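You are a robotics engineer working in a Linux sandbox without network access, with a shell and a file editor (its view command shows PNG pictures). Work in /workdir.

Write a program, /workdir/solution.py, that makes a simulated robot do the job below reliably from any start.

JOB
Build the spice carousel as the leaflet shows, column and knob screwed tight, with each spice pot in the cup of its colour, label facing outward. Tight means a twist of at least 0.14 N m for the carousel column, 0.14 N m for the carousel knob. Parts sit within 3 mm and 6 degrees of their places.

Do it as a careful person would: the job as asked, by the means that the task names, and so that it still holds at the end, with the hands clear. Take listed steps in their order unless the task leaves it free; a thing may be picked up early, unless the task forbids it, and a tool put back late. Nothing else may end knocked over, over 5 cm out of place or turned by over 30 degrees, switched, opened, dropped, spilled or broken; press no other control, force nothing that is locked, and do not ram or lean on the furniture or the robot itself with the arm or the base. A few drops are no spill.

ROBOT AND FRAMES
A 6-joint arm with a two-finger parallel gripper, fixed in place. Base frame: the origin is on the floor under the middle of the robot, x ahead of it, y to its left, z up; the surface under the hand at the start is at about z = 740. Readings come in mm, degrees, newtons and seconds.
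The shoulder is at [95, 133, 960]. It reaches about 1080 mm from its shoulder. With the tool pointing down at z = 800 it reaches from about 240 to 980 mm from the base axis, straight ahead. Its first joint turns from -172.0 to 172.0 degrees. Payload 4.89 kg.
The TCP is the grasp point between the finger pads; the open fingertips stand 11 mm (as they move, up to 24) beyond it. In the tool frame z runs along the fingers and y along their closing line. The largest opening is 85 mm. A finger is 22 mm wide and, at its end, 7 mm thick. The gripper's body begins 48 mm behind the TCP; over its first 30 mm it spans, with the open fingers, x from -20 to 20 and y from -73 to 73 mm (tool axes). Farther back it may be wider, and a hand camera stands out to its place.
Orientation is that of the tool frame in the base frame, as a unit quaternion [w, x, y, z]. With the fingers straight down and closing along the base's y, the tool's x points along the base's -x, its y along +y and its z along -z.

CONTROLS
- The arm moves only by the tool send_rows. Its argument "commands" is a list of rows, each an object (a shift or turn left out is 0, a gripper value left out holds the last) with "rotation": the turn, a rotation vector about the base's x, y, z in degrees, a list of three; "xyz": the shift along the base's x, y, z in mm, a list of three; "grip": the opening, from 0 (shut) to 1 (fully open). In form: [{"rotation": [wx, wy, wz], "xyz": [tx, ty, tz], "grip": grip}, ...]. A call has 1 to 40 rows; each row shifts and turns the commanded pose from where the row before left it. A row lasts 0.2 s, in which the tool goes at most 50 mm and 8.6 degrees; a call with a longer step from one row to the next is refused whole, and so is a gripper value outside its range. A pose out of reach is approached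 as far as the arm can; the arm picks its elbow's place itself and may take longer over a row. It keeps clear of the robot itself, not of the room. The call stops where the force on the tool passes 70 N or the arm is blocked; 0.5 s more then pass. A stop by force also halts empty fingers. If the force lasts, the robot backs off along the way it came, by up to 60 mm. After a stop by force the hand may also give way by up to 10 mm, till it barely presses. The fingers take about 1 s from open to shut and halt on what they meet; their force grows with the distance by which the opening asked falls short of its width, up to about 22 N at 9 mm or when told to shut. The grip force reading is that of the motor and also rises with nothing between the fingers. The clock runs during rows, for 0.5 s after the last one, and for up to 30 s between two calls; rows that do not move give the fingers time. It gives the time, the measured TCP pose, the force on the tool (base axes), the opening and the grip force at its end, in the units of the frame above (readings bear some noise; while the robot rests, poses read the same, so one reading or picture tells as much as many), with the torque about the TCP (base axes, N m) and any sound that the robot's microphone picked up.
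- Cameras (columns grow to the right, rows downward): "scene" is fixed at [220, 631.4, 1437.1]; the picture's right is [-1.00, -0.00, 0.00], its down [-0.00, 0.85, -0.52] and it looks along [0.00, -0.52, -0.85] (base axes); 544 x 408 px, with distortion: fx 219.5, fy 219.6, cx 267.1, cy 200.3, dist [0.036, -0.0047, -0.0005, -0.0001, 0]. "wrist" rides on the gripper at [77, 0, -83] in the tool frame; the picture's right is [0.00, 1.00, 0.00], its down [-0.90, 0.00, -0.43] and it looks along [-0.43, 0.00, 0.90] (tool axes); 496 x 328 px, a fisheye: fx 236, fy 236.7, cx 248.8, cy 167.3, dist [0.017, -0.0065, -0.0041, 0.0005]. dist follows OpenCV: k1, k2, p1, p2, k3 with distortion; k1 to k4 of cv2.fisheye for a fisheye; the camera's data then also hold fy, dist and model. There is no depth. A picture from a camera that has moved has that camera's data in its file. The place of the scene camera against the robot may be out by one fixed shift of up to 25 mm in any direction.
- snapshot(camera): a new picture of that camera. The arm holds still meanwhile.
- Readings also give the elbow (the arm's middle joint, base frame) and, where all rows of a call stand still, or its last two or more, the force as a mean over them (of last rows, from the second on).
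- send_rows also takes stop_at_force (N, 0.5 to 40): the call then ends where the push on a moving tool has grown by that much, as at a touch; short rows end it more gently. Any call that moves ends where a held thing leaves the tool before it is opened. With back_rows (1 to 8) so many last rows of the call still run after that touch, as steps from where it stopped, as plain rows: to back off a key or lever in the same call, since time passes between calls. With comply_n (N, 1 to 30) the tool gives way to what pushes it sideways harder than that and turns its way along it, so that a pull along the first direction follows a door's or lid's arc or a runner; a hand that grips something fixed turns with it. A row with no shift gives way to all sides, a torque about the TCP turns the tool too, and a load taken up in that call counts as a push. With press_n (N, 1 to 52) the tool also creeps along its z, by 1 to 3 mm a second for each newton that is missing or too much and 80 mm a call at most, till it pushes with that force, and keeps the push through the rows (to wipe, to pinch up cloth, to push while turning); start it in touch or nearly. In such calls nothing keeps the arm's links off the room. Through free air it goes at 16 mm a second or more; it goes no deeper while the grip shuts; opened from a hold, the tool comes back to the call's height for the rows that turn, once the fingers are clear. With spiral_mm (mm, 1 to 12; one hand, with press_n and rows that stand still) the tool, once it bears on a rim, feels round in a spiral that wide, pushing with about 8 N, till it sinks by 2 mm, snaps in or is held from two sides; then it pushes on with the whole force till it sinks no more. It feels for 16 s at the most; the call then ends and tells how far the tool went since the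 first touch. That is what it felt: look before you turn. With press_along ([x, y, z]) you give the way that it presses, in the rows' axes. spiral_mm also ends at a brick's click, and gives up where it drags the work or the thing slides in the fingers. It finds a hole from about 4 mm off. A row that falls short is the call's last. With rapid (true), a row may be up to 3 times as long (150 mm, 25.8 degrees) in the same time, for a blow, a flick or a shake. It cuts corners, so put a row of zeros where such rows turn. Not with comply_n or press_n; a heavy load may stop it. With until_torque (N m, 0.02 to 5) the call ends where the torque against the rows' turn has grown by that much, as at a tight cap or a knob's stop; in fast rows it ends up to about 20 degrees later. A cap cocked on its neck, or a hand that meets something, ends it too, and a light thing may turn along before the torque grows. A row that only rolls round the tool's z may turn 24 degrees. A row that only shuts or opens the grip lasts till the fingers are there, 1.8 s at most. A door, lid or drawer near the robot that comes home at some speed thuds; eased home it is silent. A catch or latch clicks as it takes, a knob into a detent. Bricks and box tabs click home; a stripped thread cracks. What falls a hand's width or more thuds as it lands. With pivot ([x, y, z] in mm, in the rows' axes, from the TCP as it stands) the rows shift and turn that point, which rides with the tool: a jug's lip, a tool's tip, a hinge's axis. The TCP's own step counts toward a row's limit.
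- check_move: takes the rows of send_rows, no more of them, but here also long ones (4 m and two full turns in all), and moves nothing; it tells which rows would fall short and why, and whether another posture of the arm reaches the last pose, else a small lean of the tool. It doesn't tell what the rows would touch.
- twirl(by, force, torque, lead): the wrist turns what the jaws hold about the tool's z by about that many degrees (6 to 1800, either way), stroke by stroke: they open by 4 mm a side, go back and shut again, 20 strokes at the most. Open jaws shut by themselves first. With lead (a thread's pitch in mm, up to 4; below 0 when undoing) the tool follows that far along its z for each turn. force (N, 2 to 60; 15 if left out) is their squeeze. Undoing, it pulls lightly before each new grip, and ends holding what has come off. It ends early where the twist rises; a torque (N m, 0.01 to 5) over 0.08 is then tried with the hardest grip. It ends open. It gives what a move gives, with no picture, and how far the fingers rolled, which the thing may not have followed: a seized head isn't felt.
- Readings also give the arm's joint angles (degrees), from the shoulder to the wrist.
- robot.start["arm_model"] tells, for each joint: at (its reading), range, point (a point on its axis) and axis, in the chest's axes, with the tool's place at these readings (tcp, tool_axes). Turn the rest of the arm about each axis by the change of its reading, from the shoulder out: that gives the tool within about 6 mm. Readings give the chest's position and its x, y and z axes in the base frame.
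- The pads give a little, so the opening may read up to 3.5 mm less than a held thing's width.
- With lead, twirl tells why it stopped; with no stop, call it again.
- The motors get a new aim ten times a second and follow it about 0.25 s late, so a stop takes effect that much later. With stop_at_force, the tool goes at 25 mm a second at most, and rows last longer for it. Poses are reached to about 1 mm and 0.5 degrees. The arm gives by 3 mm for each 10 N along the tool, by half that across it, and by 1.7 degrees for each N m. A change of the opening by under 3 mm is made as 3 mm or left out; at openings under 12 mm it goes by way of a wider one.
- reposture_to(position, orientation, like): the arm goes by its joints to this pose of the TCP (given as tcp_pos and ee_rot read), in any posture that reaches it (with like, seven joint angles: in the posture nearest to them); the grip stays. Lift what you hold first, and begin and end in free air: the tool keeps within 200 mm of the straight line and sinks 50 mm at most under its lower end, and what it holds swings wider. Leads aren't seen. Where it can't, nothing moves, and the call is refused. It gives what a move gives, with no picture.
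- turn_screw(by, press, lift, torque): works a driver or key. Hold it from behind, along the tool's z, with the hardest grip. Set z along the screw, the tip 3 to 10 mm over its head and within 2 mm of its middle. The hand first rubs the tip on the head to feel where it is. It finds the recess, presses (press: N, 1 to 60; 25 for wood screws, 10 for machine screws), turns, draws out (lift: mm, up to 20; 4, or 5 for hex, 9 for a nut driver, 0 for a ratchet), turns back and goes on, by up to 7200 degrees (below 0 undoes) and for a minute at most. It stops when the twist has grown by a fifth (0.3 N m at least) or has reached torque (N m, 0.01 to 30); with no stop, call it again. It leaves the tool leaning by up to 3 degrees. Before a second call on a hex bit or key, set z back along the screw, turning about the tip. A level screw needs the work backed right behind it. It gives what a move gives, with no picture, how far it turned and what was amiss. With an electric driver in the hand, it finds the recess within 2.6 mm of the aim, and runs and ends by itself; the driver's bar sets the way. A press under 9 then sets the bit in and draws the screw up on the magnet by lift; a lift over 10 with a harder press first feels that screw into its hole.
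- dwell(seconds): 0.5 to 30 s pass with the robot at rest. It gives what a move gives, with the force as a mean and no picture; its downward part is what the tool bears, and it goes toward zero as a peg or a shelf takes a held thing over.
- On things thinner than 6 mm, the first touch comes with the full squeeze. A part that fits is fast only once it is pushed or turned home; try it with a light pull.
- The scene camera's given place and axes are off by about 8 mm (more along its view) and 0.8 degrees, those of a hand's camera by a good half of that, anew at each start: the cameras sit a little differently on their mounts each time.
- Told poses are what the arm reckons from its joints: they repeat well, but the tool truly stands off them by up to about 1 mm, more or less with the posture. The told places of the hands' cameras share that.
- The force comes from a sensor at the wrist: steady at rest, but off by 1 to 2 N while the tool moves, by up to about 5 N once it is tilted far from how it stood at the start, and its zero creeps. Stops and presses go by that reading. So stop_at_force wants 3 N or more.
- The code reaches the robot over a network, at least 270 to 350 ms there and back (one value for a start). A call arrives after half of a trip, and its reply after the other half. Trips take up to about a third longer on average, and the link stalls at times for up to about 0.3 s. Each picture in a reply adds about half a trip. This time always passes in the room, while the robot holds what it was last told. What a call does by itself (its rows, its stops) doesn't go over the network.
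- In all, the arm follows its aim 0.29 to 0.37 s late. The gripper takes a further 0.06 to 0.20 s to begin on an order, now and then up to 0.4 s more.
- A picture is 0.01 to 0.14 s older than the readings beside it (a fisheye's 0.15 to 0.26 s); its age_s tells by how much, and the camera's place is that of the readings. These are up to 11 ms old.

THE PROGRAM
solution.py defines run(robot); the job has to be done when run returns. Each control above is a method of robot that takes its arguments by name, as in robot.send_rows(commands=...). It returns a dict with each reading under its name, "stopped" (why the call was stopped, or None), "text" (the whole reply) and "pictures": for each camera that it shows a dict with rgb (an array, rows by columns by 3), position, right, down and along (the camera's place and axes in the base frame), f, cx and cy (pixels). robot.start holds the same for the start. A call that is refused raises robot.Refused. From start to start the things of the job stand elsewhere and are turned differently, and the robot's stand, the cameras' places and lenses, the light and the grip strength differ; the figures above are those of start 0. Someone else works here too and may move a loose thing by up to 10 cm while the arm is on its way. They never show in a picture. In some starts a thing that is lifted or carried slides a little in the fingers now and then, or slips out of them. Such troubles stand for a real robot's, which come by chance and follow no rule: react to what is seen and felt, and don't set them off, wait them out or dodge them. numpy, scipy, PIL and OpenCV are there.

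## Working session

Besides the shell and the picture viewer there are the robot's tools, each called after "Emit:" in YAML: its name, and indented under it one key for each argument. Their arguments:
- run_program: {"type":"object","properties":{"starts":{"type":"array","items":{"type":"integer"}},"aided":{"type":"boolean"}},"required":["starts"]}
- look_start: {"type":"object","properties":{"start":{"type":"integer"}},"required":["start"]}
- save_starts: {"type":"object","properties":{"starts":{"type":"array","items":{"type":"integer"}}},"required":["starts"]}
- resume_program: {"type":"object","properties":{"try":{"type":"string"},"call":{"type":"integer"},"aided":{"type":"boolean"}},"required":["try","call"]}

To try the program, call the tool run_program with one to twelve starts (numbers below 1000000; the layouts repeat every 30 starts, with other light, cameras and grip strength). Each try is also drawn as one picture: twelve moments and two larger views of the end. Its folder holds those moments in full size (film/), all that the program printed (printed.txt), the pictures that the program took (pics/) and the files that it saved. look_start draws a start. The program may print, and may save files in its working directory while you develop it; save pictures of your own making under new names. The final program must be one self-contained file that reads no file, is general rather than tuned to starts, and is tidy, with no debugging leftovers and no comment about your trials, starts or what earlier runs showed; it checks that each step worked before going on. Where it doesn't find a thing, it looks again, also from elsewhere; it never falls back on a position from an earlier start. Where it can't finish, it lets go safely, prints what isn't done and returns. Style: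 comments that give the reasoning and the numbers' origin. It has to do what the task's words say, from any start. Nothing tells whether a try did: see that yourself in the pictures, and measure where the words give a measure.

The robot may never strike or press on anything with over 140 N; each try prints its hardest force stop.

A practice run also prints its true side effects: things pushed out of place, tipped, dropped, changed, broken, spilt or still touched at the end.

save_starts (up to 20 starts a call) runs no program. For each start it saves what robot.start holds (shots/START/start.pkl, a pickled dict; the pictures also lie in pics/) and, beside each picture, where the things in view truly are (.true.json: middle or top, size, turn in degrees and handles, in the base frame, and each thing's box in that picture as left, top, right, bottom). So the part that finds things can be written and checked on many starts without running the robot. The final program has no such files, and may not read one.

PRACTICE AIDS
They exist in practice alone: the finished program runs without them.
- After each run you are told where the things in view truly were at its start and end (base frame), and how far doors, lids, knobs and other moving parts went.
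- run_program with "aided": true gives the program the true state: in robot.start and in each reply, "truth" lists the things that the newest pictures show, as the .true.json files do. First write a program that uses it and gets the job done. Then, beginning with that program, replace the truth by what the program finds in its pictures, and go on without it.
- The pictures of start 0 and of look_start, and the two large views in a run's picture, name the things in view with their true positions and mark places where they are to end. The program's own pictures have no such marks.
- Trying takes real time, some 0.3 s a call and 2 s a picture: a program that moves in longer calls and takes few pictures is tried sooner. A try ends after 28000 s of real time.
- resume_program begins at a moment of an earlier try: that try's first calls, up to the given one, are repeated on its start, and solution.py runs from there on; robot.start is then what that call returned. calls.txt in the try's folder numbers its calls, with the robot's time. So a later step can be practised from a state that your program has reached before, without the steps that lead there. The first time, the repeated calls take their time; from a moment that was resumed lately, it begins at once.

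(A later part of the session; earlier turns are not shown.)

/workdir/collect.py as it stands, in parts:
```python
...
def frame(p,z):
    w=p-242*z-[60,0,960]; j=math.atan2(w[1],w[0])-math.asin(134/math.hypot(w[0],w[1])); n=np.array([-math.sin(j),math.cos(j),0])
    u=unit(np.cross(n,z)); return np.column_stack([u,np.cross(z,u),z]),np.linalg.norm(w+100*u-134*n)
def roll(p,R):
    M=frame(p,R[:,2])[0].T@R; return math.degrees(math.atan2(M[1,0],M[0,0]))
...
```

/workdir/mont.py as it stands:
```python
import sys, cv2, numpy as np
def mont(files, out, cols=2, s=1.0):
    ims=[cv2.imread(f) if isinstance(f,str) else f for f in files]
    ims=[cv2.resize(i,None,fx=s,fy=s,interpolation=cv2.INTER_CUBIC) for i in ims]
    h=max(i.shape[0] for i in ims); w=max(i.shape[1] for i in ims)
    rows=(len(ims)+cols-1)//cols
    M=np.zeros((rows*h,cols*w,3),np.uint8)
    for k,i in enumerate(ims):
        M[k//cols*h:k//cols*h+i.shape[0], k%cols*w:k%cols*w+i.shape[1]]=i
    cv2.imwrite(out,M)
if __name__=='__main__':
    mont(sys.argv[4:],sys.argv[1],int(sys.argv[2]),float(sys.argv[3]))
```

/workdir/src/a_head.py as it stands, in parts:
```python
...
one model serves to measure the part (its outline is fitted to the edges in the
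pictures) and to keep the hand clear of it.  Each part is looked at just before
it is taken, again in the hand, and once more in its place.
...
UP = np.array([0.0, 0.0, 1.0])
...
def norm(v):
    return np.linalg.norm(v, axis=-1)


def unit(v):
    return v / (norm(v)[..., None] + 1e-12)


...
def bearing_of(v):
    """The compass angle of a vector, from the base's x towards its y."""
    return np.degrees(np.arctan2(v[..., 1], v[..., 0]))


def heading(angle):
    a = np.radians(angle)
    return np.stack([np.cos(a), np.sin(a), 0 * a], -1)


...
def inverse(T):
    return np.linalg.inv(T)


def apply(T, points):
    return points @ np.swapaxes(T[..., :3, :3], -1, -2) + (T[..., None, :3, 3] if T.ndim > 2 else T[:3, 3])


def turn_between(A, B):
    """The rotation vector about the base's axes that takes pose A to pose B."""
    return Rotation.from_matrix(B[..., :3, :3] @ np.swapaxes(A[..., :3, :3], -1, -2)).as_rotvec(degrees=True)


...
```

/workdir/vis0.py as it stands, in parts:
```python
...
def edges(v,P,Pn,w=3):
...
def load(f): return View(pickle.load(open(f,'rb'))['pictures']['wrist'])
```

```bash
cd /workdir && cat > src/c_shapes.py <<'EOF'
# ---------------------------------------------------------------- shapes

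CUP_RADIUS, CUP_CIRCLE, CUP_TOP, PLATE_TOP = 26.3, 66.0, 20.0, 4.0
LID_TOP, DOT_CIRCLE = 73.5, 13.2

# Each solid is a list of cylinders (x, y, radius, bottom, top) in the part's own frame, which
# has its origin in the middle of the foot.  The sizes were measured in the wrist camera's pictures.
SOLIDS = {
    'base': [(0, 0, 79.5, 0, 8), (0, 0, 6, 14, 53), (0, 0, 4, 53, 66)],
    'bearing': [(0, 0, 17.7, 0, 9)],
    'wheel': [(0, 0, 96.5, 0, PLATE_TOP), (0, 0, 16, PLATE_TOP, 30)]
    + [(*CUP_CIRCLE * heading(a)[:2], CUP_RADIUS, PLATE_TOP, CUP_TOP) for a in (0, 90, 180, 270)],
    'column': [(0, 0, 13, 0, 70), (0, 0, 6, 70, 110), (0, 0, 4, 110, 123)],
    'knob': [(0, 0, 15, 0, 17), (0, 0, 8, 17, 27), (0, 0, 13, 27, 36)],
    'pot': [(0, 0, 22, 0, 55), (0, 0, 21.3, 55, LID_TOP)],
}
# Mouths of holes and cups (x, y, radius, height): further edges, which hide nothing.
MOUTHS = {
    'bearing': [(0, 0, 6.7, 9)],
    'wheel': [(0, 0, 6.5, 30)] + [(*CUP_CIRCLE * heading(a)[:2], 22.8, CUP_TOP) for a in (0, 90, 180, 270)],
}


class Part:
    """A thing of the job.  A pot's x axis points to its label, a wheel's to its first cup."""

    def __init__(self, kind, name, place=None):
        self.kind, self.name, self.pose = kind, name, place
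        self.solid = np.array(SOLIDS[kind], float)
        self.height, self.radius = self.solid[:, 4].max(), self.solid[0, 2]

    @property
    def foot(self):
        return self.pose[:3, 3]

    @property
    def middle(self):
        return apply(self.pose, UP * self.height / 2)

    def distance(self, points):
        """How far the points are from the part (negative inside)."""
        p = apply(inverse(self.pose), points)[..., None, :]
        x, y, radius, bottom, top = self.solid.T
        out = np.hypot(p[..., 0] - x, p[..., 1] - y) - radius
        up = np.maximum(bottom - p[..., 2], p[..., 2] - top)
        return (np.hypot(np.maximum(out, 0), np.maximum(up, 0)) + np.minimum(np.maximum(out, up), 0)).min(-1)

    def hides(self, points, eye):
        """Which of the points lie behind the part, seen from the eye."""
        to_part = inverse(self.pose)
        p = apply(to_part, points)[:, None]
        ray = apply(to_part, eye) - p + 1e-9
        # The cylinders are shrunk a little so that they do not hide their own edges.
        x, y, radius, bottom, top = (self.solid + [0, 0, -0.4, 0.4, -0.4]).T
        dx, dy = p[..., 0] - x, p[..., 1] - y
        a = ray[..., 0] ** 2 + ray[..., 1] ** 2
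        b = (dx * ray[..., 0] + dy * ray[..., 1]) / a
        half = np.sqrt(np.maximum(b * b - (dx * dx + dy * dy - radius ** 2) / a, 0))
        ends = (bottom - p[..., 2]) / ray[..., 2], (top - p[..., 2]) / ray[..., 2]
        enter = np.maximum(np.maximum(-b - half, np.minimum(*ends)), 0)
        leave = np.minimum(np.minimum(-b + half, np.maximum(*ends)), 1)
        return (leave > enter).any(1)

    def outline(self, eye, spacing):
        """Points on the edges that face the eye and the edges' directions, in the part's frame."""
        eye = apply(inverse(self.pose), eye)
        points, directions = [], []

        def add_arc(x, y, radius, z, wanted):
            angles = np.linspace(0, 360, max(12, int(2 * math.pi * radius / spacing)), endpoint=False)
            angles = angles[wanted(heading(angles))]
            points.append([x, y, z] + radius * heading(angles))
            directions.append(heading(angles + 90))

        for x, y, radius, bottom, top in self.solid:
            view = (eye - [x, y, 0]) * [1, 1, 0]
            # Where the wall looks narrow, its two rims blur into one and only the outer is of use.
            wide = (top - bottom) * norm(view) / norm(eye - [x, y, top]) > 2.5 * spacing
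            for z, face_seen in ((top, eye[2] > top), (bottom, eye[2] < bottom)):
                if self.kind == 'pot' and 0 < z < self.height:
                    continue        # no edge shows where the lid meets the jar
                if face_seen:
                    add_arc(x, y, radius, z, lambda out: (out @ view < radius) | wide)
                else:
                    add_arc(x, y, radius, z, lambda out: out @ view > radius)
            if wide and norm(view) > radius:
                heights = np.arange(bottom + spacing, top - spacing / 2, spacing * norm(eye) / norm(view))
                for side in (-1, 1):
                    out = heading(bearing_of(view) + side * math.degrees(math.acos(radius / norm(view))))
                    points.append([x, y, 0] + radius * out + heights[:, None] * UP)
                    directions.append(np.tile(UP, (len(heights), 1)))
        for x, y, radius, z in MOUTHS.get(self.kind, []):
            add_arc(x, y, radius, z, lambda out: np.full(len(out), eye[2] > z))
        return np.concatenate(points), np.concatenate(directions)


def fingertip(opening):
    """How far the fingertips stand beyond the TCP: the fingers swing on 57 mm links."""
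    return math.sqrt(57.1 ** 2 - (opening / 2 - 4.9) ** 2) - 32


def finger_boxes(opening):
    """The moving parts of one side of the hand, as (half width in x, y from, y to, z from, z to)."""
    tip, y = fingertip(opening), opening / 2
    return [(11, y, y + 7.5, tip - 18, tip), (11, y, y + 13, tip - 40, tip - 18),
            (14, y - 4, y + 31, tip - 62, tip - 40), (20, 0, max(66, y + 31), -90, tip - 58)]


def box_points(half, y0, y1, z0, z1, spacing):
    """Points on the surface of a box and of its mirror image across the fingers' middle plane."""
    axes = [np.linspace(a, b, math.ceil((b - a) / spacing) + 1) for a, b in ((-half, half), (y0, y1), (z0, z1))]
    grid = np.stack(np.meshgrid(*axes), -1).reshape(-1, 3)
    grid = grid[((grid == grid.min(0)) | (grid == grid.max(0))).any(1)]
    return grid, grid * [1, -1, 1]


EOF
cat > src/d_vision.py <<'EOF'
# ---------------------------------------------------------------- pictures

CAMERA_PLACE = np.array([77.0, 0.0, -83.0])     # in the tool frame, as the task gives it


class Camera:
    """The wrist camera's mount.  `error` is its true pose in the frame of the told one."""

    def __init__(self, start, tool):
        self.told = np.eye(4)
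        self.told[:3, :3] = tool[:3, :3].T @ self.axes(start['pictures']['wrist'])
        self.told[:3, 3] = CAMERA_PLACE
        self.error = np.eye(4)

    @staticmethod
    def axes(picture):
        return Rotation.from_matrix(np.column_stack([picture[k] for k in ('right', 'down', 'along')])).as_matrix()


class View:
    """One picture of the wrist camera, with the means to look up places and edges in it."""

    def __init__(self, picture, camera, tcp, opening):
        self.lens, self.camera = picture, camera
        self.image = picture['rgb'].astype(np.float32)
        # The told camera position is off by a shift that is fixed in the room, so it is rebuilt from the TCP.
        self.told = np.eye(4)
        self.told[:3, :3] = camera.axes(picture)
        self.tool = self.told @ inverse(camera.told)
        self.tool[:3, 3] = tcp
        self.told[:3, 3] = apply(self.tool, CAMERA_PLACE)
        self.free = self.free_of_hand(opening)
        self.edges = edge_field(self.image)

    @property
    def pose(self):
        return self.told @ self.camera.error

    @property
    def eye(self):
        return self.pose[:3, 3]

    def project(self, points, place=None):
        place = self.pose if place is None else place
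        x, y, z = np.moveaxis((points - place[:3, 3]) @ place[:3, :3], -1, 0)
        lens, k = self.lens, self.lens['dist']
        radius = np.hypot(x, y) + 1e-9
        angle = np.minimum(np.arctan2(radius, z), 1.4)
        a2 = angle * angle
        scale = angle * (1 + a2 * (k[0] + a2 * (k[1] + a2 * (k[2] + a2 * k[3])))) / radius
        return np.stack([lens['cx'] + lens['f'] * x * scale, lens['cy'] + lens['fy'] * y * scale], -1)

    def free_of_hand(self, opening):
        """The mask of pixels inside the lens's circle that do not show the hand."""
        mask = np.zeros(self.image.shape[:2], np.uint8)
        cv2.circle(mask, (round(self.lens['cx']), round(self.lens['cy'])), round(1.06 * self.lens['f']), 1, -1)
        for box in finger_boxes(opening) + [(40, 0, 35, -90, -62)]:
            for side in box_points(*box, spacing=8):
                cv2.fillConvexPoly(mask, cv2.convexHull(self.project(apply(self.tool, side)).round().astype(np.int32)), 0)
        return cv2.erode(mask, np.ones((5, 5), np.uint8), borderType=cv2.BORDER_CONSTANT, borderValue=0)

    def sees(self, pixels):
        return sample(self.free, pixels, cv2.INTER_NEAREST) > 0

    def pixel_size(self, point):
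        return norm(point - self.eye) / self.lens['f']


def sample(image, pixels, how=cv2.INTER_LINEAR):
    """The image's values at an array of pixel positions; zero outside."""
    flat = pixels.reshape(-1, 2).astype(np.float32)
    padded = np.resize(flat, (len(flat) // 1000 + 1, 1000, 2))      # remap wants a picture of modest sides
    values = cv2.remap(image, padded, None, how)
    return values.reshape(-1, *image.shape[2:])[:len(flat)].reshape(pixels.shape[:-1] + image.shape[2:])


def edge_field(image):
    """Per pixel the edge's normal, as a vector at twice its angle so that its sign does not matter.

    The length nears 1 for any edge that stands well out of the picture's grain.
    """
    smooth = cv2.GaussianBlur(np.sqrt(np.maximum(image, 0) + 10), (0, 0), 0.7)
    gx, gy = cv2.Sobel(smooth, -1, 1, 0), cv2.Sobel(smooth, -1, 0, 1)
    xx, yy, xy = (gx * gx).sum(2), (gy * gy).sum(2), (gx * gy).sum(2)
    power = xx + yy
    grain = np.median(power[power > 0]) if power.any() else 1
    return np.dstack([xx - yy, 2 * xy]) / (power + 8 * grain)[..., None]


class Trace:
    """The stretches of a part's outline that one view shows."""

    def __init__(self, part, view, others=()):
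        self.view = view
        points, directions = part.outline(view.eye, 2 * view.pixel_size(part.middle))
        world = apply(part.pose, points)
        seen = view.sees(view.project(world)) & ~part.hides(world, view.eye)
        facing = max(1, (~part.hides(world, view.eye)).sum())
        for other in others:
            if other is not part and seen.any():
                seen[seen] = ~other.hides(world[seen], view.eye)
        self.share = seen.sum() / facing
        self.points = world[seen]
        self.pixels = view.project(self.points)
        self.along = unit(view.project(self.points + 0.1 * directions[seen] @ part.pose[:3, :3].T) - self.pixels)
        self.normal = self.along[:, ::-1] * [1, -1]

    def support(self, pixels=None):
        """Per point, from -1 to 1, whether the picture has an edge that runs as the outline does."""
        pixels = self.pixels if pixels is None else pixels
        nx, ny = self.normal.T
        field = sample(self.view.edges, pixels)
        return field[..., 0] * (nx * nx - ny * ny) + field[..., 1] * 2 * nx * ny

    def offsets(self, reach):
        """How far along each normal the picture's edge lies, and a weight for it."""
        steps = np.arange(-reach - 1, reach + 1.01, 0.25)
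        line = self.pixels[:, None] + steps[:, None] * self.normal[:, None]
        profile = sum(sample(self.view.image, line + k * self.along[:, None], cv2.INTER_CUBIC) for k in (-1, 0, 1))
        slope, steps = norm(profile[:, 6:] - profile[:, :-6]), steps[3:-3]
        left, mid, right = slope[:, :-2], slope[:, 1:-1], slope[:, 2:]
        merit = np.where((mid > left) & (mid >= right), mid, 0) * np.exp(-(steps[1:-1] / reach) ** 2)
        pick = np.arange(len(merit)), merit.argmax(1)
        fine = np.clip((left - right)[pick] / (2 * (left - 2 * mid + right)[pick] - 1e-6), -1, 1)
        offset = steps[1:-1][pick[1]] + 0.25 * fine
        support = self.support(self.pixels + offset[:, None] * self.normal)
        return offset, np.maximum(support, 0) ** 2 * (merit[pick] > 0)

    def response(self, motions):
        """Pixels along the normal that each point moves under each of the small motions."""
        return np.stack([((self.view.project(apply(M, self.points)) - self.pixels) * self.normal).sum(1)
                         for M in motions], 1)


class Freedom:
    """The ways in which a part's pose may differ from the guess, each with its likely size."""

    def __init__(self, slides=(), turns=(), pivot=(0, 0, 0)):
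        self.twists = np.array([[*s, 0, 0, 0] for s in slides] + [[0, 0, 0, *t] for t in turns], float)
        self.pivot = np.array(pivot, float)

    def motion(self, amounts):
        """The motion for amounts given in units of the likely sizes."""
        twist = amounts @ self.twists
        return pose(self.pivot + twist[:3], twist[3:]) @ pose(-self.pivot)

    def probes(self):
        return [self.motion(0.01 * row) for row in np.eye(len(self.twists))]


def on_table(part, spread=5.0):
    """The freedom of an upright part.  Only a wheel's outline tells how it is turned."""
    turns = [UP * spread] if part.kind == 'wheel' else []
    return Freedom([(spread, 0, 0), (0, spread, 0)], turns, part.foot)


def traces_of(part, views, others=(), least=0.3):
    return [t for t in (Trace(part, view, others) for view in views) if t.share >= least]


def agreement(traces):
    return float(np.concatenate([t.support() for t in traces]).mean()) if traces else 0.0


def robust_step(response, offset, weight, drift):
    """Least squares in which far-off edges count little; `drift` pulls back towards the first guess."""
    step = np.zeros(response.shape[1])
    for scale in (1.5, 1.0, 0.7, 0.5, 0.5):
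        # Neighbouring points err together, so each counts as if it were good to a pixel only.
        w = weight / (1 + ((offset - response @ step) / scale) ** 2)
        step = np.linalg.solve((response.T * w) @ response + np.eye(len(step)), (response.T * w) @ offset - drift)
    return step


def fit(part, views, freedom, others=(), search=0.0):
    """Moves the part onto its edges in the views.  Returns how well they agree, 1 at best.

    With `search`, poses up to that many likely sizes away are tried first.
    """
    total = np.zeros(len(freedom.twists))
    traces = traces_of(part, views, others)
    if search and traces:
        total = coarse_search(traces, freedom, search)
        part.pose = freedom.motion(total) @ part.pose
    for reach in (3, 2, 1.5):
        traces = traces_of(part, views, others)
        if not traces:
            return 0.0
        offset, weight = np.concatenate([t.offsets(reach) for t in traces], 1)
        response = np.concatenate([t.response(freedom.probes()) for t in traces]) * 100
        step = robust_step(response, offset, weight, total)
        part.pose = freedom.motion(step) @ part.pose
        total = total + step
    return agreement(traces_of(part, views, others))


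def coarse_search(traces, freedom, search):
    """The amounts of motion, on a grid two pixels fine, that put most of the outline on edges."""
    flows = [np.stack([t.view.project(apply(M, t.points)) - t.pixels for M in freedom.probes()]) * 100 for t in traces]
    speed = np.max([norm(flow).mean(1) for flow in flows], 0) * search
    counts = np.ceil(speed / 2 * min(1, (6000 / np.prod(speed + 1)) ** (1 / len(speed)))).astype(int)
    grid = np.array(list(itertools.product(*[np.linspace(-search, search, 2 * n + 1) for n in counts])))
    merit = sum(t.support(t.pixels + np.tensordot(grid, flow, 1)).sum(1) for t, flow in zip(traces, flows))
    return grid[(merit * (1 - 0.1 * (grid ** 2).mean(1) / search ** 2)).argmax()]


def calibrate(camera, parts, views):
    """Fits the camera's mounting error and the places of the large parts to all views at once.

    The error turns with the hand while the parts stay, so views from different sides tell them apart.
    """
    mount = Freedom(np.eye(3) * 5, np.eye(3) * 0.7)      # the task: a good half of 8 mm and 0.8 degrees
    total = np.zeros(6)
    for reach in (8, 6, 4, 3, 2, 1.5, 1.5):
        freedoms = [on_table(part) for part in parts]
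        ends = np.cumsum([6] + [len(f.twists) for f in freedoms])
        rows, found = [], []
        for part, freedom, first in zip(parts, freedoms, ends):
            for trace in traces_of(part, views, parts):
                place = trace.view.pose
                row = np.zeros((len(trace.points), ends[-1]))
                row[:, :6] = trace.response([place @ inverse(place @ M) for M in mount.probes()])
                row[:, first:first + len(freedom.twists)] = trace.response(freedom.probes())
                rows.append(row * 100)
                found.append(trace.offsets(reach))
        offset, weight = np.concatenate(found, 1)
        coarse = max(1, reach / 2)
        step = robust_step(np.concatenate(rows) / coarse, offset / coarse, weight, np.pad(total, (0, ends[-1] - 6)))
        total += step[:6]
        camera.error = mount.motion(total)
        for part, freedom, first in zip(parts, freedoms, ends):
            part.pose = freedom.motion(step[first:first + len(freedom.twists)]) @ part.pose


EOF
cat > off.py <<'EOF'
"""offline helpers"""
import glob,pickle,sys,time
from mont import mont
for f in sorted(glob.glob('/workdir/src/[a-y]_*.py')): exec(compile(open(f).read(),f,'exec'))
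def kind_of(n):
    for k in SOLIDS:
        if n.endswith(k): return k
def true_part(t):
    k=kind_of(t['name']); yaw=t['yaw']-(90 if k=='pot' else 0)
    return Part(k,t['name'],pose([*t['centre'][:2],t['foot_top_z'][0]],(0,0,yaw)))
def load_run(d):
    s=int(d.split('start')[-1]); fs=sorted(glob.glob(d+'/snap_*.pkl')); rs=[pickle.load(open(f,'rb')) for f in fs]
    r=rs[0]; tool=pose(r['tcp_pos']); tool[:3,:3]=Rotation.from_quat(np.roll(r['ee_rot'],-1)).as_matrix()
    cam=Camera(r,tool); V=[]
    for f,r in zip(fs,rs):
        v=View(r['pictures']['wrist'],cam,r['tcp_pos'],r['width']); v.tag=f.split('snap_')[1][:-4]; v.truth=r['truth']; V.append(v)
    T={}
    for v in V:
        for t in v.truth: T[t['name']+(str(int(t['centre'][1]>t['centre'][0])) if 'bear' in t['name'] else '')]=t
    return cam,V,T
def draw(v,parts,s=2,others=None):
    im=cv2.resize(np.clip(v.image[...,::-1]*1.3,0,255).astype(np.uint8),None,fx=s,fy=s,interpolation=cv2.INTER_CUBIC)
    for c in cv2.findContours(v.free,cv2.RETR_LIST,cv2.CHAIN_APPROX_NONE)[0]: cv2.polylines(im,[c*s],True,(0,255,255))
    for p in parts:
        t=Trace(p,v,others or parts)
        for q,w in zip(t.pixels,t.support()): im[min(int((q[1]+.5)*s),im.shape[0]-1),min(int((q[0]+.5)*s),im.shape[1]-1)]=(0,255,0) if w>.4 else (255,0,255)
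    return im
RUNS=sorted(glob.glob('/workdir/runs/014_*'))
EOF
cat > t.py <<'EOF'
from off import *
for d in RUNS:
    t0=time.time()
    cam,V,T=load_run(d)
    P={n:true_part(t) for n,t in T.items() if n!='leaflet'}
    big=[p for p in P.values() if p.kind in('base','wheel')]
    t1=time.time()
    calibrate(cam,big,V[:15])
    print(d[-7:],np.round(cam.error[:3,3],2),np.round(turn_between(np.eye(4),cam.error),2),[np.round(p.foot[:2]-T[p.name]['centre'][:2],1).tolist() for p in big],[round(agreement(traces_of(p,V[:15],big)),2) for p in big],round(t1-t0,1),round(time.time()-t1,1))
    if d==RUNS[0]: mont([draw(V[i],list(P.values())) for i in (13,15,17,19)],'v/a.png',2)
EOF
python3 t.py
```

```text
start34 [1.49 0.05 0.72] [ 0.25  0.47 -0.08] [[1.3, 0.1], [0.3, -0.3], [0.6, -0.0]] [0.85, 0.85, 0.82] 0.4 1.2
start35 [-0.78  1.9   1.55] [-0.01  0.29 -0.05] [[0.7, -0.3], [0.8, 0.1], [0.0, -0.1]] [0.9, 0.9, 0.87] 0.4 1.3
start36 [ 0.37  4.42 -4.79] [ 0.33  0.12 -0.57] [[-0.0, 1.2], [-0.3, 0.6], [0.3, 1.3]] [0.89, 0.9, 0.86] 0.4 1.4
start37 [-2.63  0.59  3.49] [-0.17 -0.45 -0.18] [[0.0, -0.0], [0.4, -0.4], [0.4, 0.1]] [0.88, 0.89, 0.85] 0.4 1.3
start38 [ 0.12  2.42 -4.12] [-0.07  0.16  0.25] [[0.5, -0.0], [0.0, -0.0], [-0.1, -0.1]] [0.9, 0.89, 0.86] 0.4 1.3
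start39 [-2.78  1.49 -1.17] [-0.1  -0.16  0.15] [[0.2, 0.3], [0.2, -0.5], [0.6, -0.4]] [0.84, 0.82, 0.81] 0.3 1.2
```

View /workdir/v/a.png

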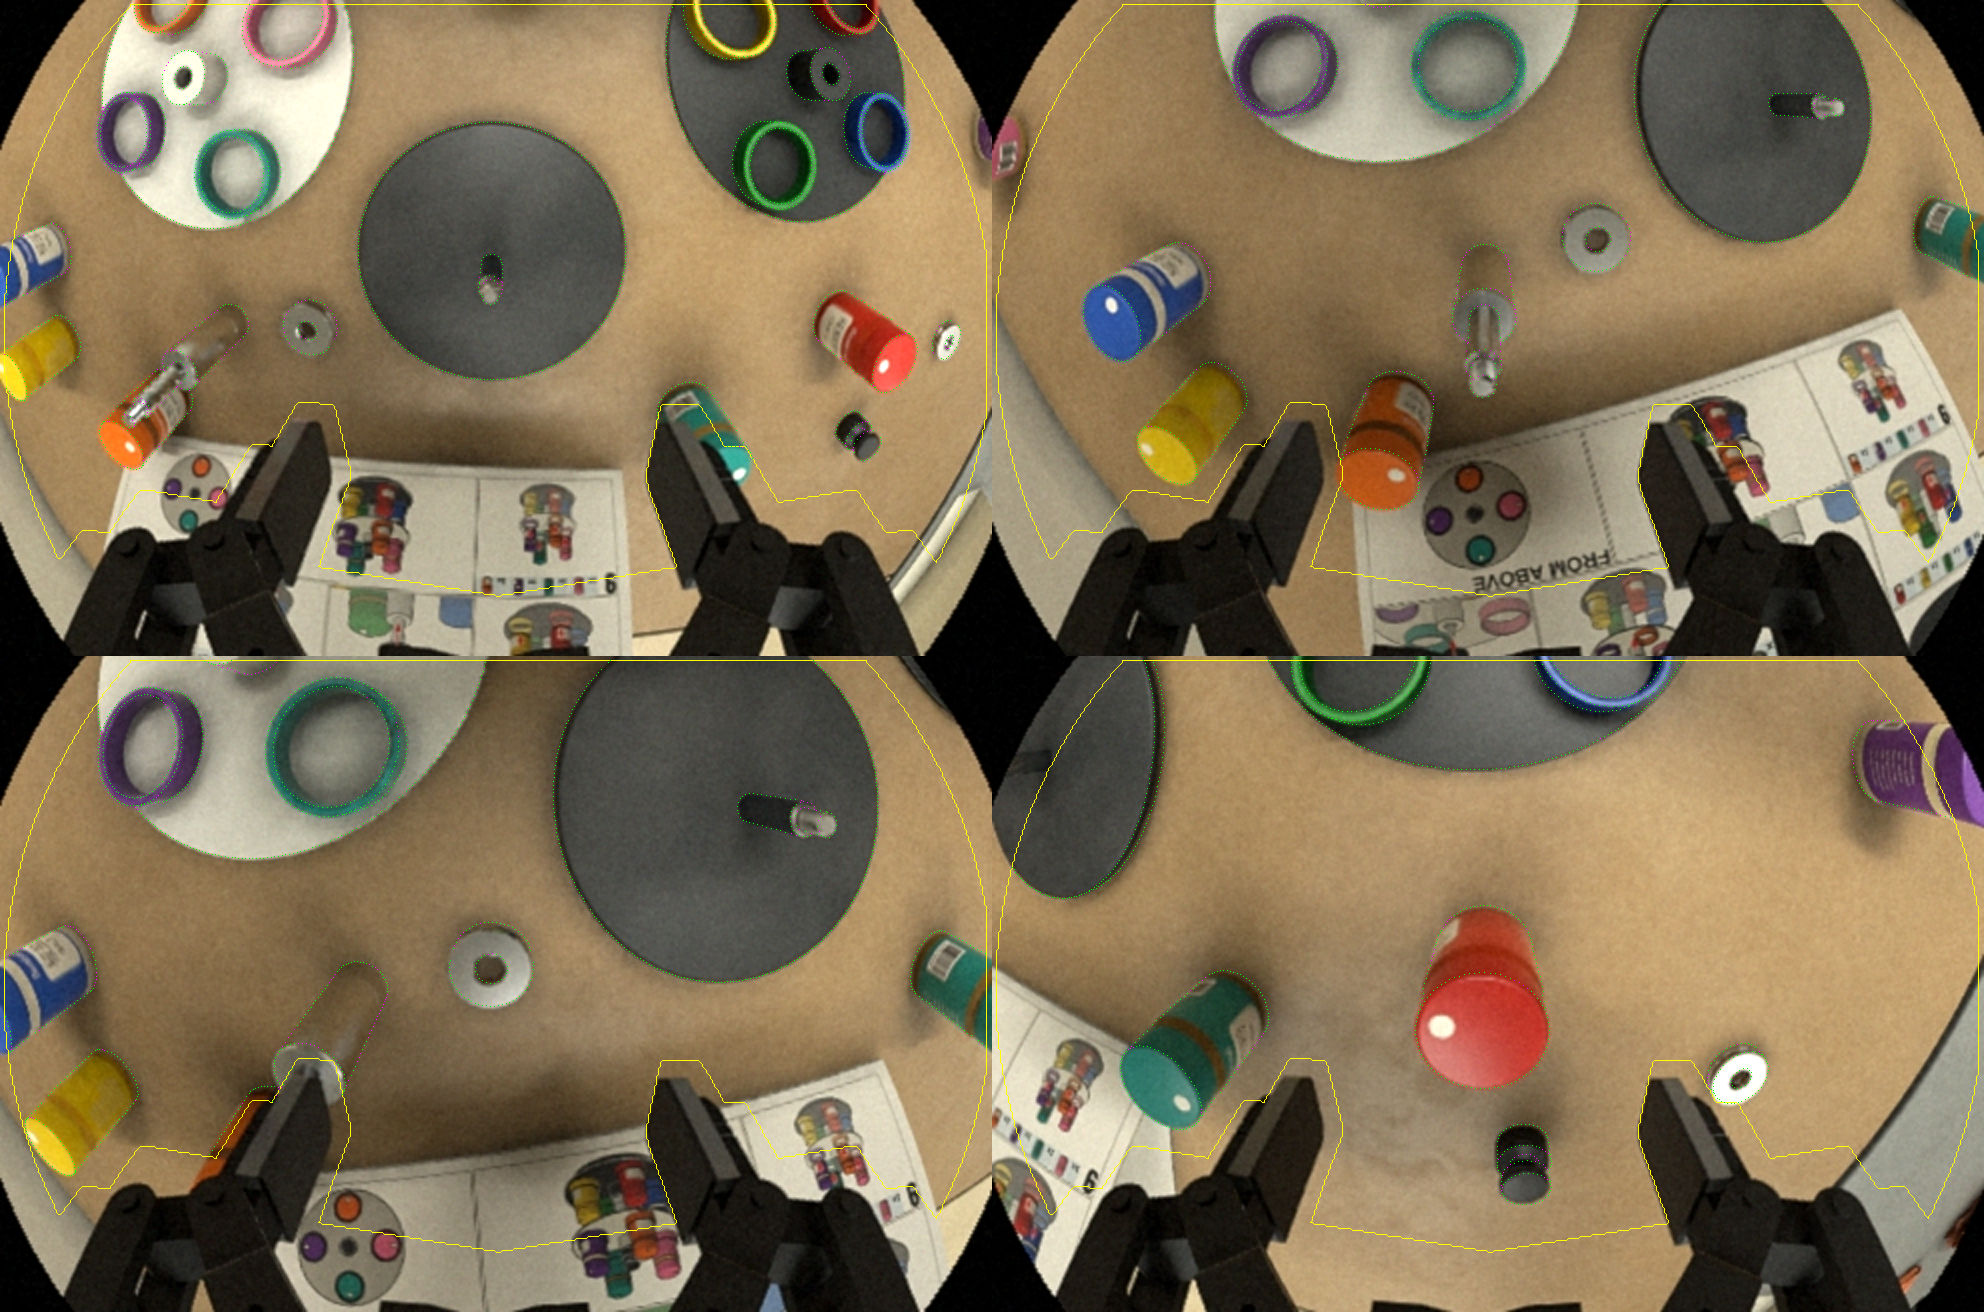

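```bash
cd /workdir && cat > src/e_finding.py <<'EOF'
# ---------------------------------------------------------------- finding things

# The circle (radius, height) by which each kind of upright part is first spotted.
RINGS = {'base': (79.5, 8), 'wheel': (96.5, 4), 'pot': (21.3, LID_TOP), 'column': (13, 70),
         'knob': (13, 36), 'bearing': (17.7, 9)}


def level_grid(centre, half, cell):
    steps = np.arange(-half, half + 1, cell)
    x, y = np.meshgrid(steps, steps)
    return np.stack([x, y, 0 * x], -1) + centre


def ring_map(views, grid, radius, height, slack=0):
    """For each cell of a level grid, how well the views show a circle at that height above it."""
    cell = grid[0, 1, 0] - grid[0, 0, 0]
    around = level_grid(np.zeros(3), cell * math.ceil(radius / cell + 1), cell)
    ring = np.maximum(0, 1 - abs(norm(around) - radius) / cell)
    ring, twice = ring / ring.sum(), heading(2 * bearing_of(around))
    total, weights = 0, 0.5       # the half view of doubt keeps a single glimpse from winning
    for view in views:
        pixels = view.project(grid + UP * height).astype(np.float32)
        seen = view.sees(pixels) & (norm(grid - view.eye) < 2 * (view.eye[2] - grid[0, 0, 2]))
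        field = sample(view.edges, pixels)
        half_angle = np.arctan2(field[..., 1], field[..., 0]) / 2
        normal = np.dstack([np.cos(half_angle), np.sin(half_angle)])
        down, across = ((slope * normal).sum(2) for slope in np.gradient(pixels, axis=(0, 1)))
        strength = seen * norm(field) / (across ** 2 + down ** 2 + 1e-9)
        response = (cv2.filter2D(strength * (across ** 2 - down ** 2), -1, ring * twice[..., 0])
                    + cv2.filter2D(strength * 2 * across * down, -1, ring * twice[..., 1]))
        size = 2 * round(slack / cell) + 1
        total = total + cv2.dilate(response, np.ones((size, size), np.uint8))
        weights = weights + cv2.filter2D(seen.astype(np.float32), -1, ring)
    return total / weights


def peaks(merit, grid, count, apart):
    merit, found = merit.copy(), []
    for _ in range(count):
        found.append(grid.reshape(-1, 3)[merit.argmax()])
        merit[norm(grid - found[-1]) < apart] = -1
    return found


EOF
cat > t.py <<'EOF'
from off import *
for d in RUNS:
    cam,V,T=load_run(d)
    P={n:true_part(t) for n,t in T.items() if n!='leaflet'}
    big=[p for p in P.values() if p.kind in('base','wheel')]
    g=level_grid(np.array([420,380,740.]),560,4)
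    for k in ('base','wheel'):
        m=ring_map(V[:3],g,*RINGS[k],slack=4)
        print(k,[(round(float(m[norm(g-c)<1][0]),2),round(min(norm(c-p.foot) for p in big if p.kind==k))) for c in peaks(m,g,4,60)],end=' ')
    print()
    calibrate(cam,big,V[:15])
    for v in V: v.free=v.free_of_hand(85)
    g=level_grid(big[0].foot,600,2)
    for k,n in (('pot',11),('column',4),('knob',4),('bearing',5)):
        t0=time.time()
        m=ring_map(V[:15],g,*RINGS[k]); out=[]; t1=time.time()
        m[np.min([norm(g-p.foot)-p.radius for p in big],0)<10]=-1
        for c in peaks(m,g,n,25):
            p=Part(k,'',pose(c)); a=fit(p,V[:15],on_table(p),big)
            e=min(norm(p.foot-q.foot) for q in P.values() if q.kind==k)
            out.append('%.2f/%.2f%s'%(m[norm(g-c)<1][0],a,'(%.1f)'%e if e<6 else 'X'))
        print('  ',k,*out,'t',round(t1-t0,1),round(time.time()-t1,1))
EOF
python3 t.py
```

```text
base [(0.7, 3), (0.25, 266), (0.24, 309), (0.24, 211)] wheel [(0.68, 5), (0.64, 6), (0.28, 189), (0.22, 496)] 
   pot 0.77/0.75(1.1) 0.77/0.67(0.6) 0.73/0.67(0.3) 0.73/0.75(0.9) 0.73/0.65(1.2) 0.72/0.72(0.2) 0.71/0.76(0.7) 0.71/0.60(0.4) 0.29/0.25X 0.28/0.11X 0.27/0.31X t 1.6 1.0
   column 0.38/0.09X 0.38/0.15X 0.36/0.09X 0.35/0.09X t 1.4 0.5
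   knob 0.63/0.62(1.3) 0.34/0.10X 0.28/-0.05X 0.26/0.11X t 1.5 0.3
   bearing 0.76/0.69(1.2) 0.53/0.40X 0.46/0.53(1.3) 0.33/0.21X 0.31/0.15X t 1.7 0.4
base [(0.76, 9), (0.25, 237), (0.24, 564), (0.23, 191)] wheel [(0.71, 9), (0.67, 6), (0.33, 206), (0.22, 724)] 
   pot 0.82/0.85(0.7) 0.81/0.82(0.8) 0.77/0.79(0.8) 0.77/0.76(0.5) 0.76/0.81(0.8) 0.76/0.74(0.1) 0.75/0.82(1.1) 0.72/0.71(1.0) 0.39/0.09X 0.35/0.01X 0.34/0.12X t 1.5 1.0
   column 0.59/0.03X 0.44/0.15X 0.41/0.50(0.2) 0.41/0.06X t 1.4 0.4
   knob 0.63/0.51(0.7) 0.51/0.15X 0.37/0.09X 0.36/0.12X t 1.5 0.4
   bearing 0.82/0.76(0.6) 0.70/0.66(0.6) 0.52/0.16X 0.39/0.11X 0.36/0.30X t 1.5 0.4
base [(0.77, 5), (0.32, 419), (0.31, 423), (0.3, 258)] wheel [(0.71, 4), (0.7, 4), (0.31, 563), (0.29, 205)] 
   pot 0.84/0.68(0.5) 0.81/0.82(1.5) 0.77/0.82(1.2) 0.76/0.78(1.7) 0.76/0.74(1.6) 0.74/0.75(0.7) 0.74/0.77(1.1) 0.62/0.63(1.3) 0.34/0.21X 0.28/0.15X 0.28/0.01X t 1.5 0.9
   column 0.46/0.16X 0.38/0.51(1.4) 0.37/0.10X 0.37/0.19X t 1.6 0.5
   knob 0.67/0.60(1.7) 0.38/0.10X 0.36/0.08X 0.34/0.06X t 1.6 0.4
   bearing 0.76/0.76(0.7) 0.64/0.65(0.7) 0.53/0.42X 0.35/0.23X 0.35/0.10X t 1.5 0.5
base [(0.71, 10), (0.24, 202), (0.23, 251), (0.22, 689)] wheel [(0.64, 6), (0.64, 10), (0.28, 221), (0.24, 536)] 
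   pot 0.84/0.77(0.0) 0.81/0.73(0.7) 0.80/0.73(0.8) 0.78/0.80(0.6) 0.77/0.67(0.7) 0.73/0.71(1.0) 0.73/0.73(0.5) 0.71/0.79(0.5) 0.33/0.14X 0.32/0.02X 0.29/0.35X t 1.7 1.0
   column 0.45/0.09X 0.42/0.14X 0.42/0.18X 0.37/0.13X t 1.6 0.5
   knob 0.72/0.70(0.5) 0.38/0.11X 0.35/0.14X 0.35/0.09X t 1.6 0.4
   bearing 0.78/0.75(0.3) 0.64/0.71(0.5) 0.50/0.39X 0.39/0.43X 0.35/0.05X t 1.5 0.4
base [(0.78, 9), (0.29, 368), (0.29, 506), (0.27, 214)] wheel [(0.72, 6), (0.7, 5), (0.3, 235), (0.25, 387)] 
   pot 0.85/0.67(0.8) 0.81/0.76(0.4) 0.81/0.86(0.3) 0.81/0.79(0.8) 0.77/0.85(0.9) 0.75/0.70(0.6) 0.73/0.68(0.4) 0.72/0.76(0.2) 0.38/0.11X 0.28/0.19X 0.28/0.07X t 1.6 1.0
   column 0.44/0.21X 0.39/0.15X 0.39/0.18X 0.38/0.49(0.6) t 1.4 0.5
   knob 0.72/0.70(0.6) 0.41/0.01X 0.34/0.13X 0.27/-0.03X t 1.5 0.4
   bearing 0.64/0.65(0.4) 0.60/0.57(0.5) 0.53/0.40X 0.35/0.26X 0.35/0.25X t 1.5 0.4
base [(0.72, 6), (0.3, 243), (0.28, 575), (0.26, 262)] wheel [(0.66, 7), (0.64, 6), (0.26, 258), (0.24, 762)] 
   pot 0.79/0.74(0.3) 0.76/0.77(0.1) 0.76/0.76(0.5) 0.74/0.68(0.4) 0.70/0.61(0.8) 0.68/0.71(1.1) 0.66/0.68(0.4) 0.65/0.75(0.4) 0.29/0.27X 0.26/-0.01X 0.25/0.05X t 1.8 1.0
   column 0.41/0.13X 0.39/0.13X 0.38/0.15X 0.34/0.12X t 1.6 0.5
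   knob 0.60/0.64(0.3) 0.34/0.05X 0.33/0.10X 0.32/0.08X t 1.5 0.4
   bearing 0.71/0.70(0.8) 0.56/0.65(0.3) 0.54/0.36X 0.44/0.22X 0.42/0.28X t 1.5 0.4
```

```bash
cd /workdir && cat > t.py <<'EOF'
from off import *
ims=[]
def chroma(c):
    l=np.log(np.maximum(c,0)+6); return l-l.mean(-1,keepdims=True)
for d in RUNS:
    cam,V,T=load_run(d)
    P={n:true_part(t) for n,t in T.items() if n!='leaflet'}
    big=[p for p in P.values() if p.kind in('base','wheel')]
    B=P['carousel base'].foot
    g=level_grid(B,760,4)
    ring=B+heading(np.arange(0,360,5))*100
    for V_ in (V[:3],):
        cols=np.concatenate([sample(v.image,v.project(ring))[v.sees(v.project(ring))] for v in V_]); wood=np.median(chroma(cols),0)
        w=P['white carousel wheel']; pts=apply(w.pose,heading(np.arange(45,360,90))*66+UP*4)
        white=np.median(np.concatenate([sample(v.image,v.project(pts))[v.sees(v.project(pts))] for v in V_]),0)
        print(np.median(cols,0).round(),white.round(),(wood-chroma(white)).round(2))
        D=[];C=[]
        for v in V_:
            px=v.project(g); c=sample(cv2.GaussianBlur(v.image,(0,0),1),px); D.append(np.where(v.sees(px),norm(chroma(c)-wood),9)); C.append(c)
        D=np.array(D); i=D.argmin(0); C=np.take_along_axis(np.array(C),i[None,...,None],0)[0]
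        ims.append(np.clip(C[::-1,:,::-1]*1.2,0,255).astype(np.uint8)); ims.append(cv2.applyColorMap(np.clip(D.min(0)[::-1]/norm(wood-chroma(white))*255,0,255).astype(np.uint8),cv2.COLORMAP_JET))
mont(ims,'v/a.png',4)
EOF
python3 t.py
```

```text
[131. 109.  77.] [183. 180. 163.] [ 0.19  0.02 -0.21]
[159. 136. 100.] [225. 223. 208.] [ 0.17  0.03 -0.2 ]
[137. 119.  91.] [184. 188. 179.] [ 0.18  0.03 -0.2 ]
[153. 119.  84.] [218. 200. 179.] [ 0.18  0.02 -0.21]
[154. 123.  86.] [229. 216. 194.] [ 0.19  0.02 -0.21]
[129. 107.  76.] [172. 168. 153.] [ 0.18  0.02 -0.2 ]
```

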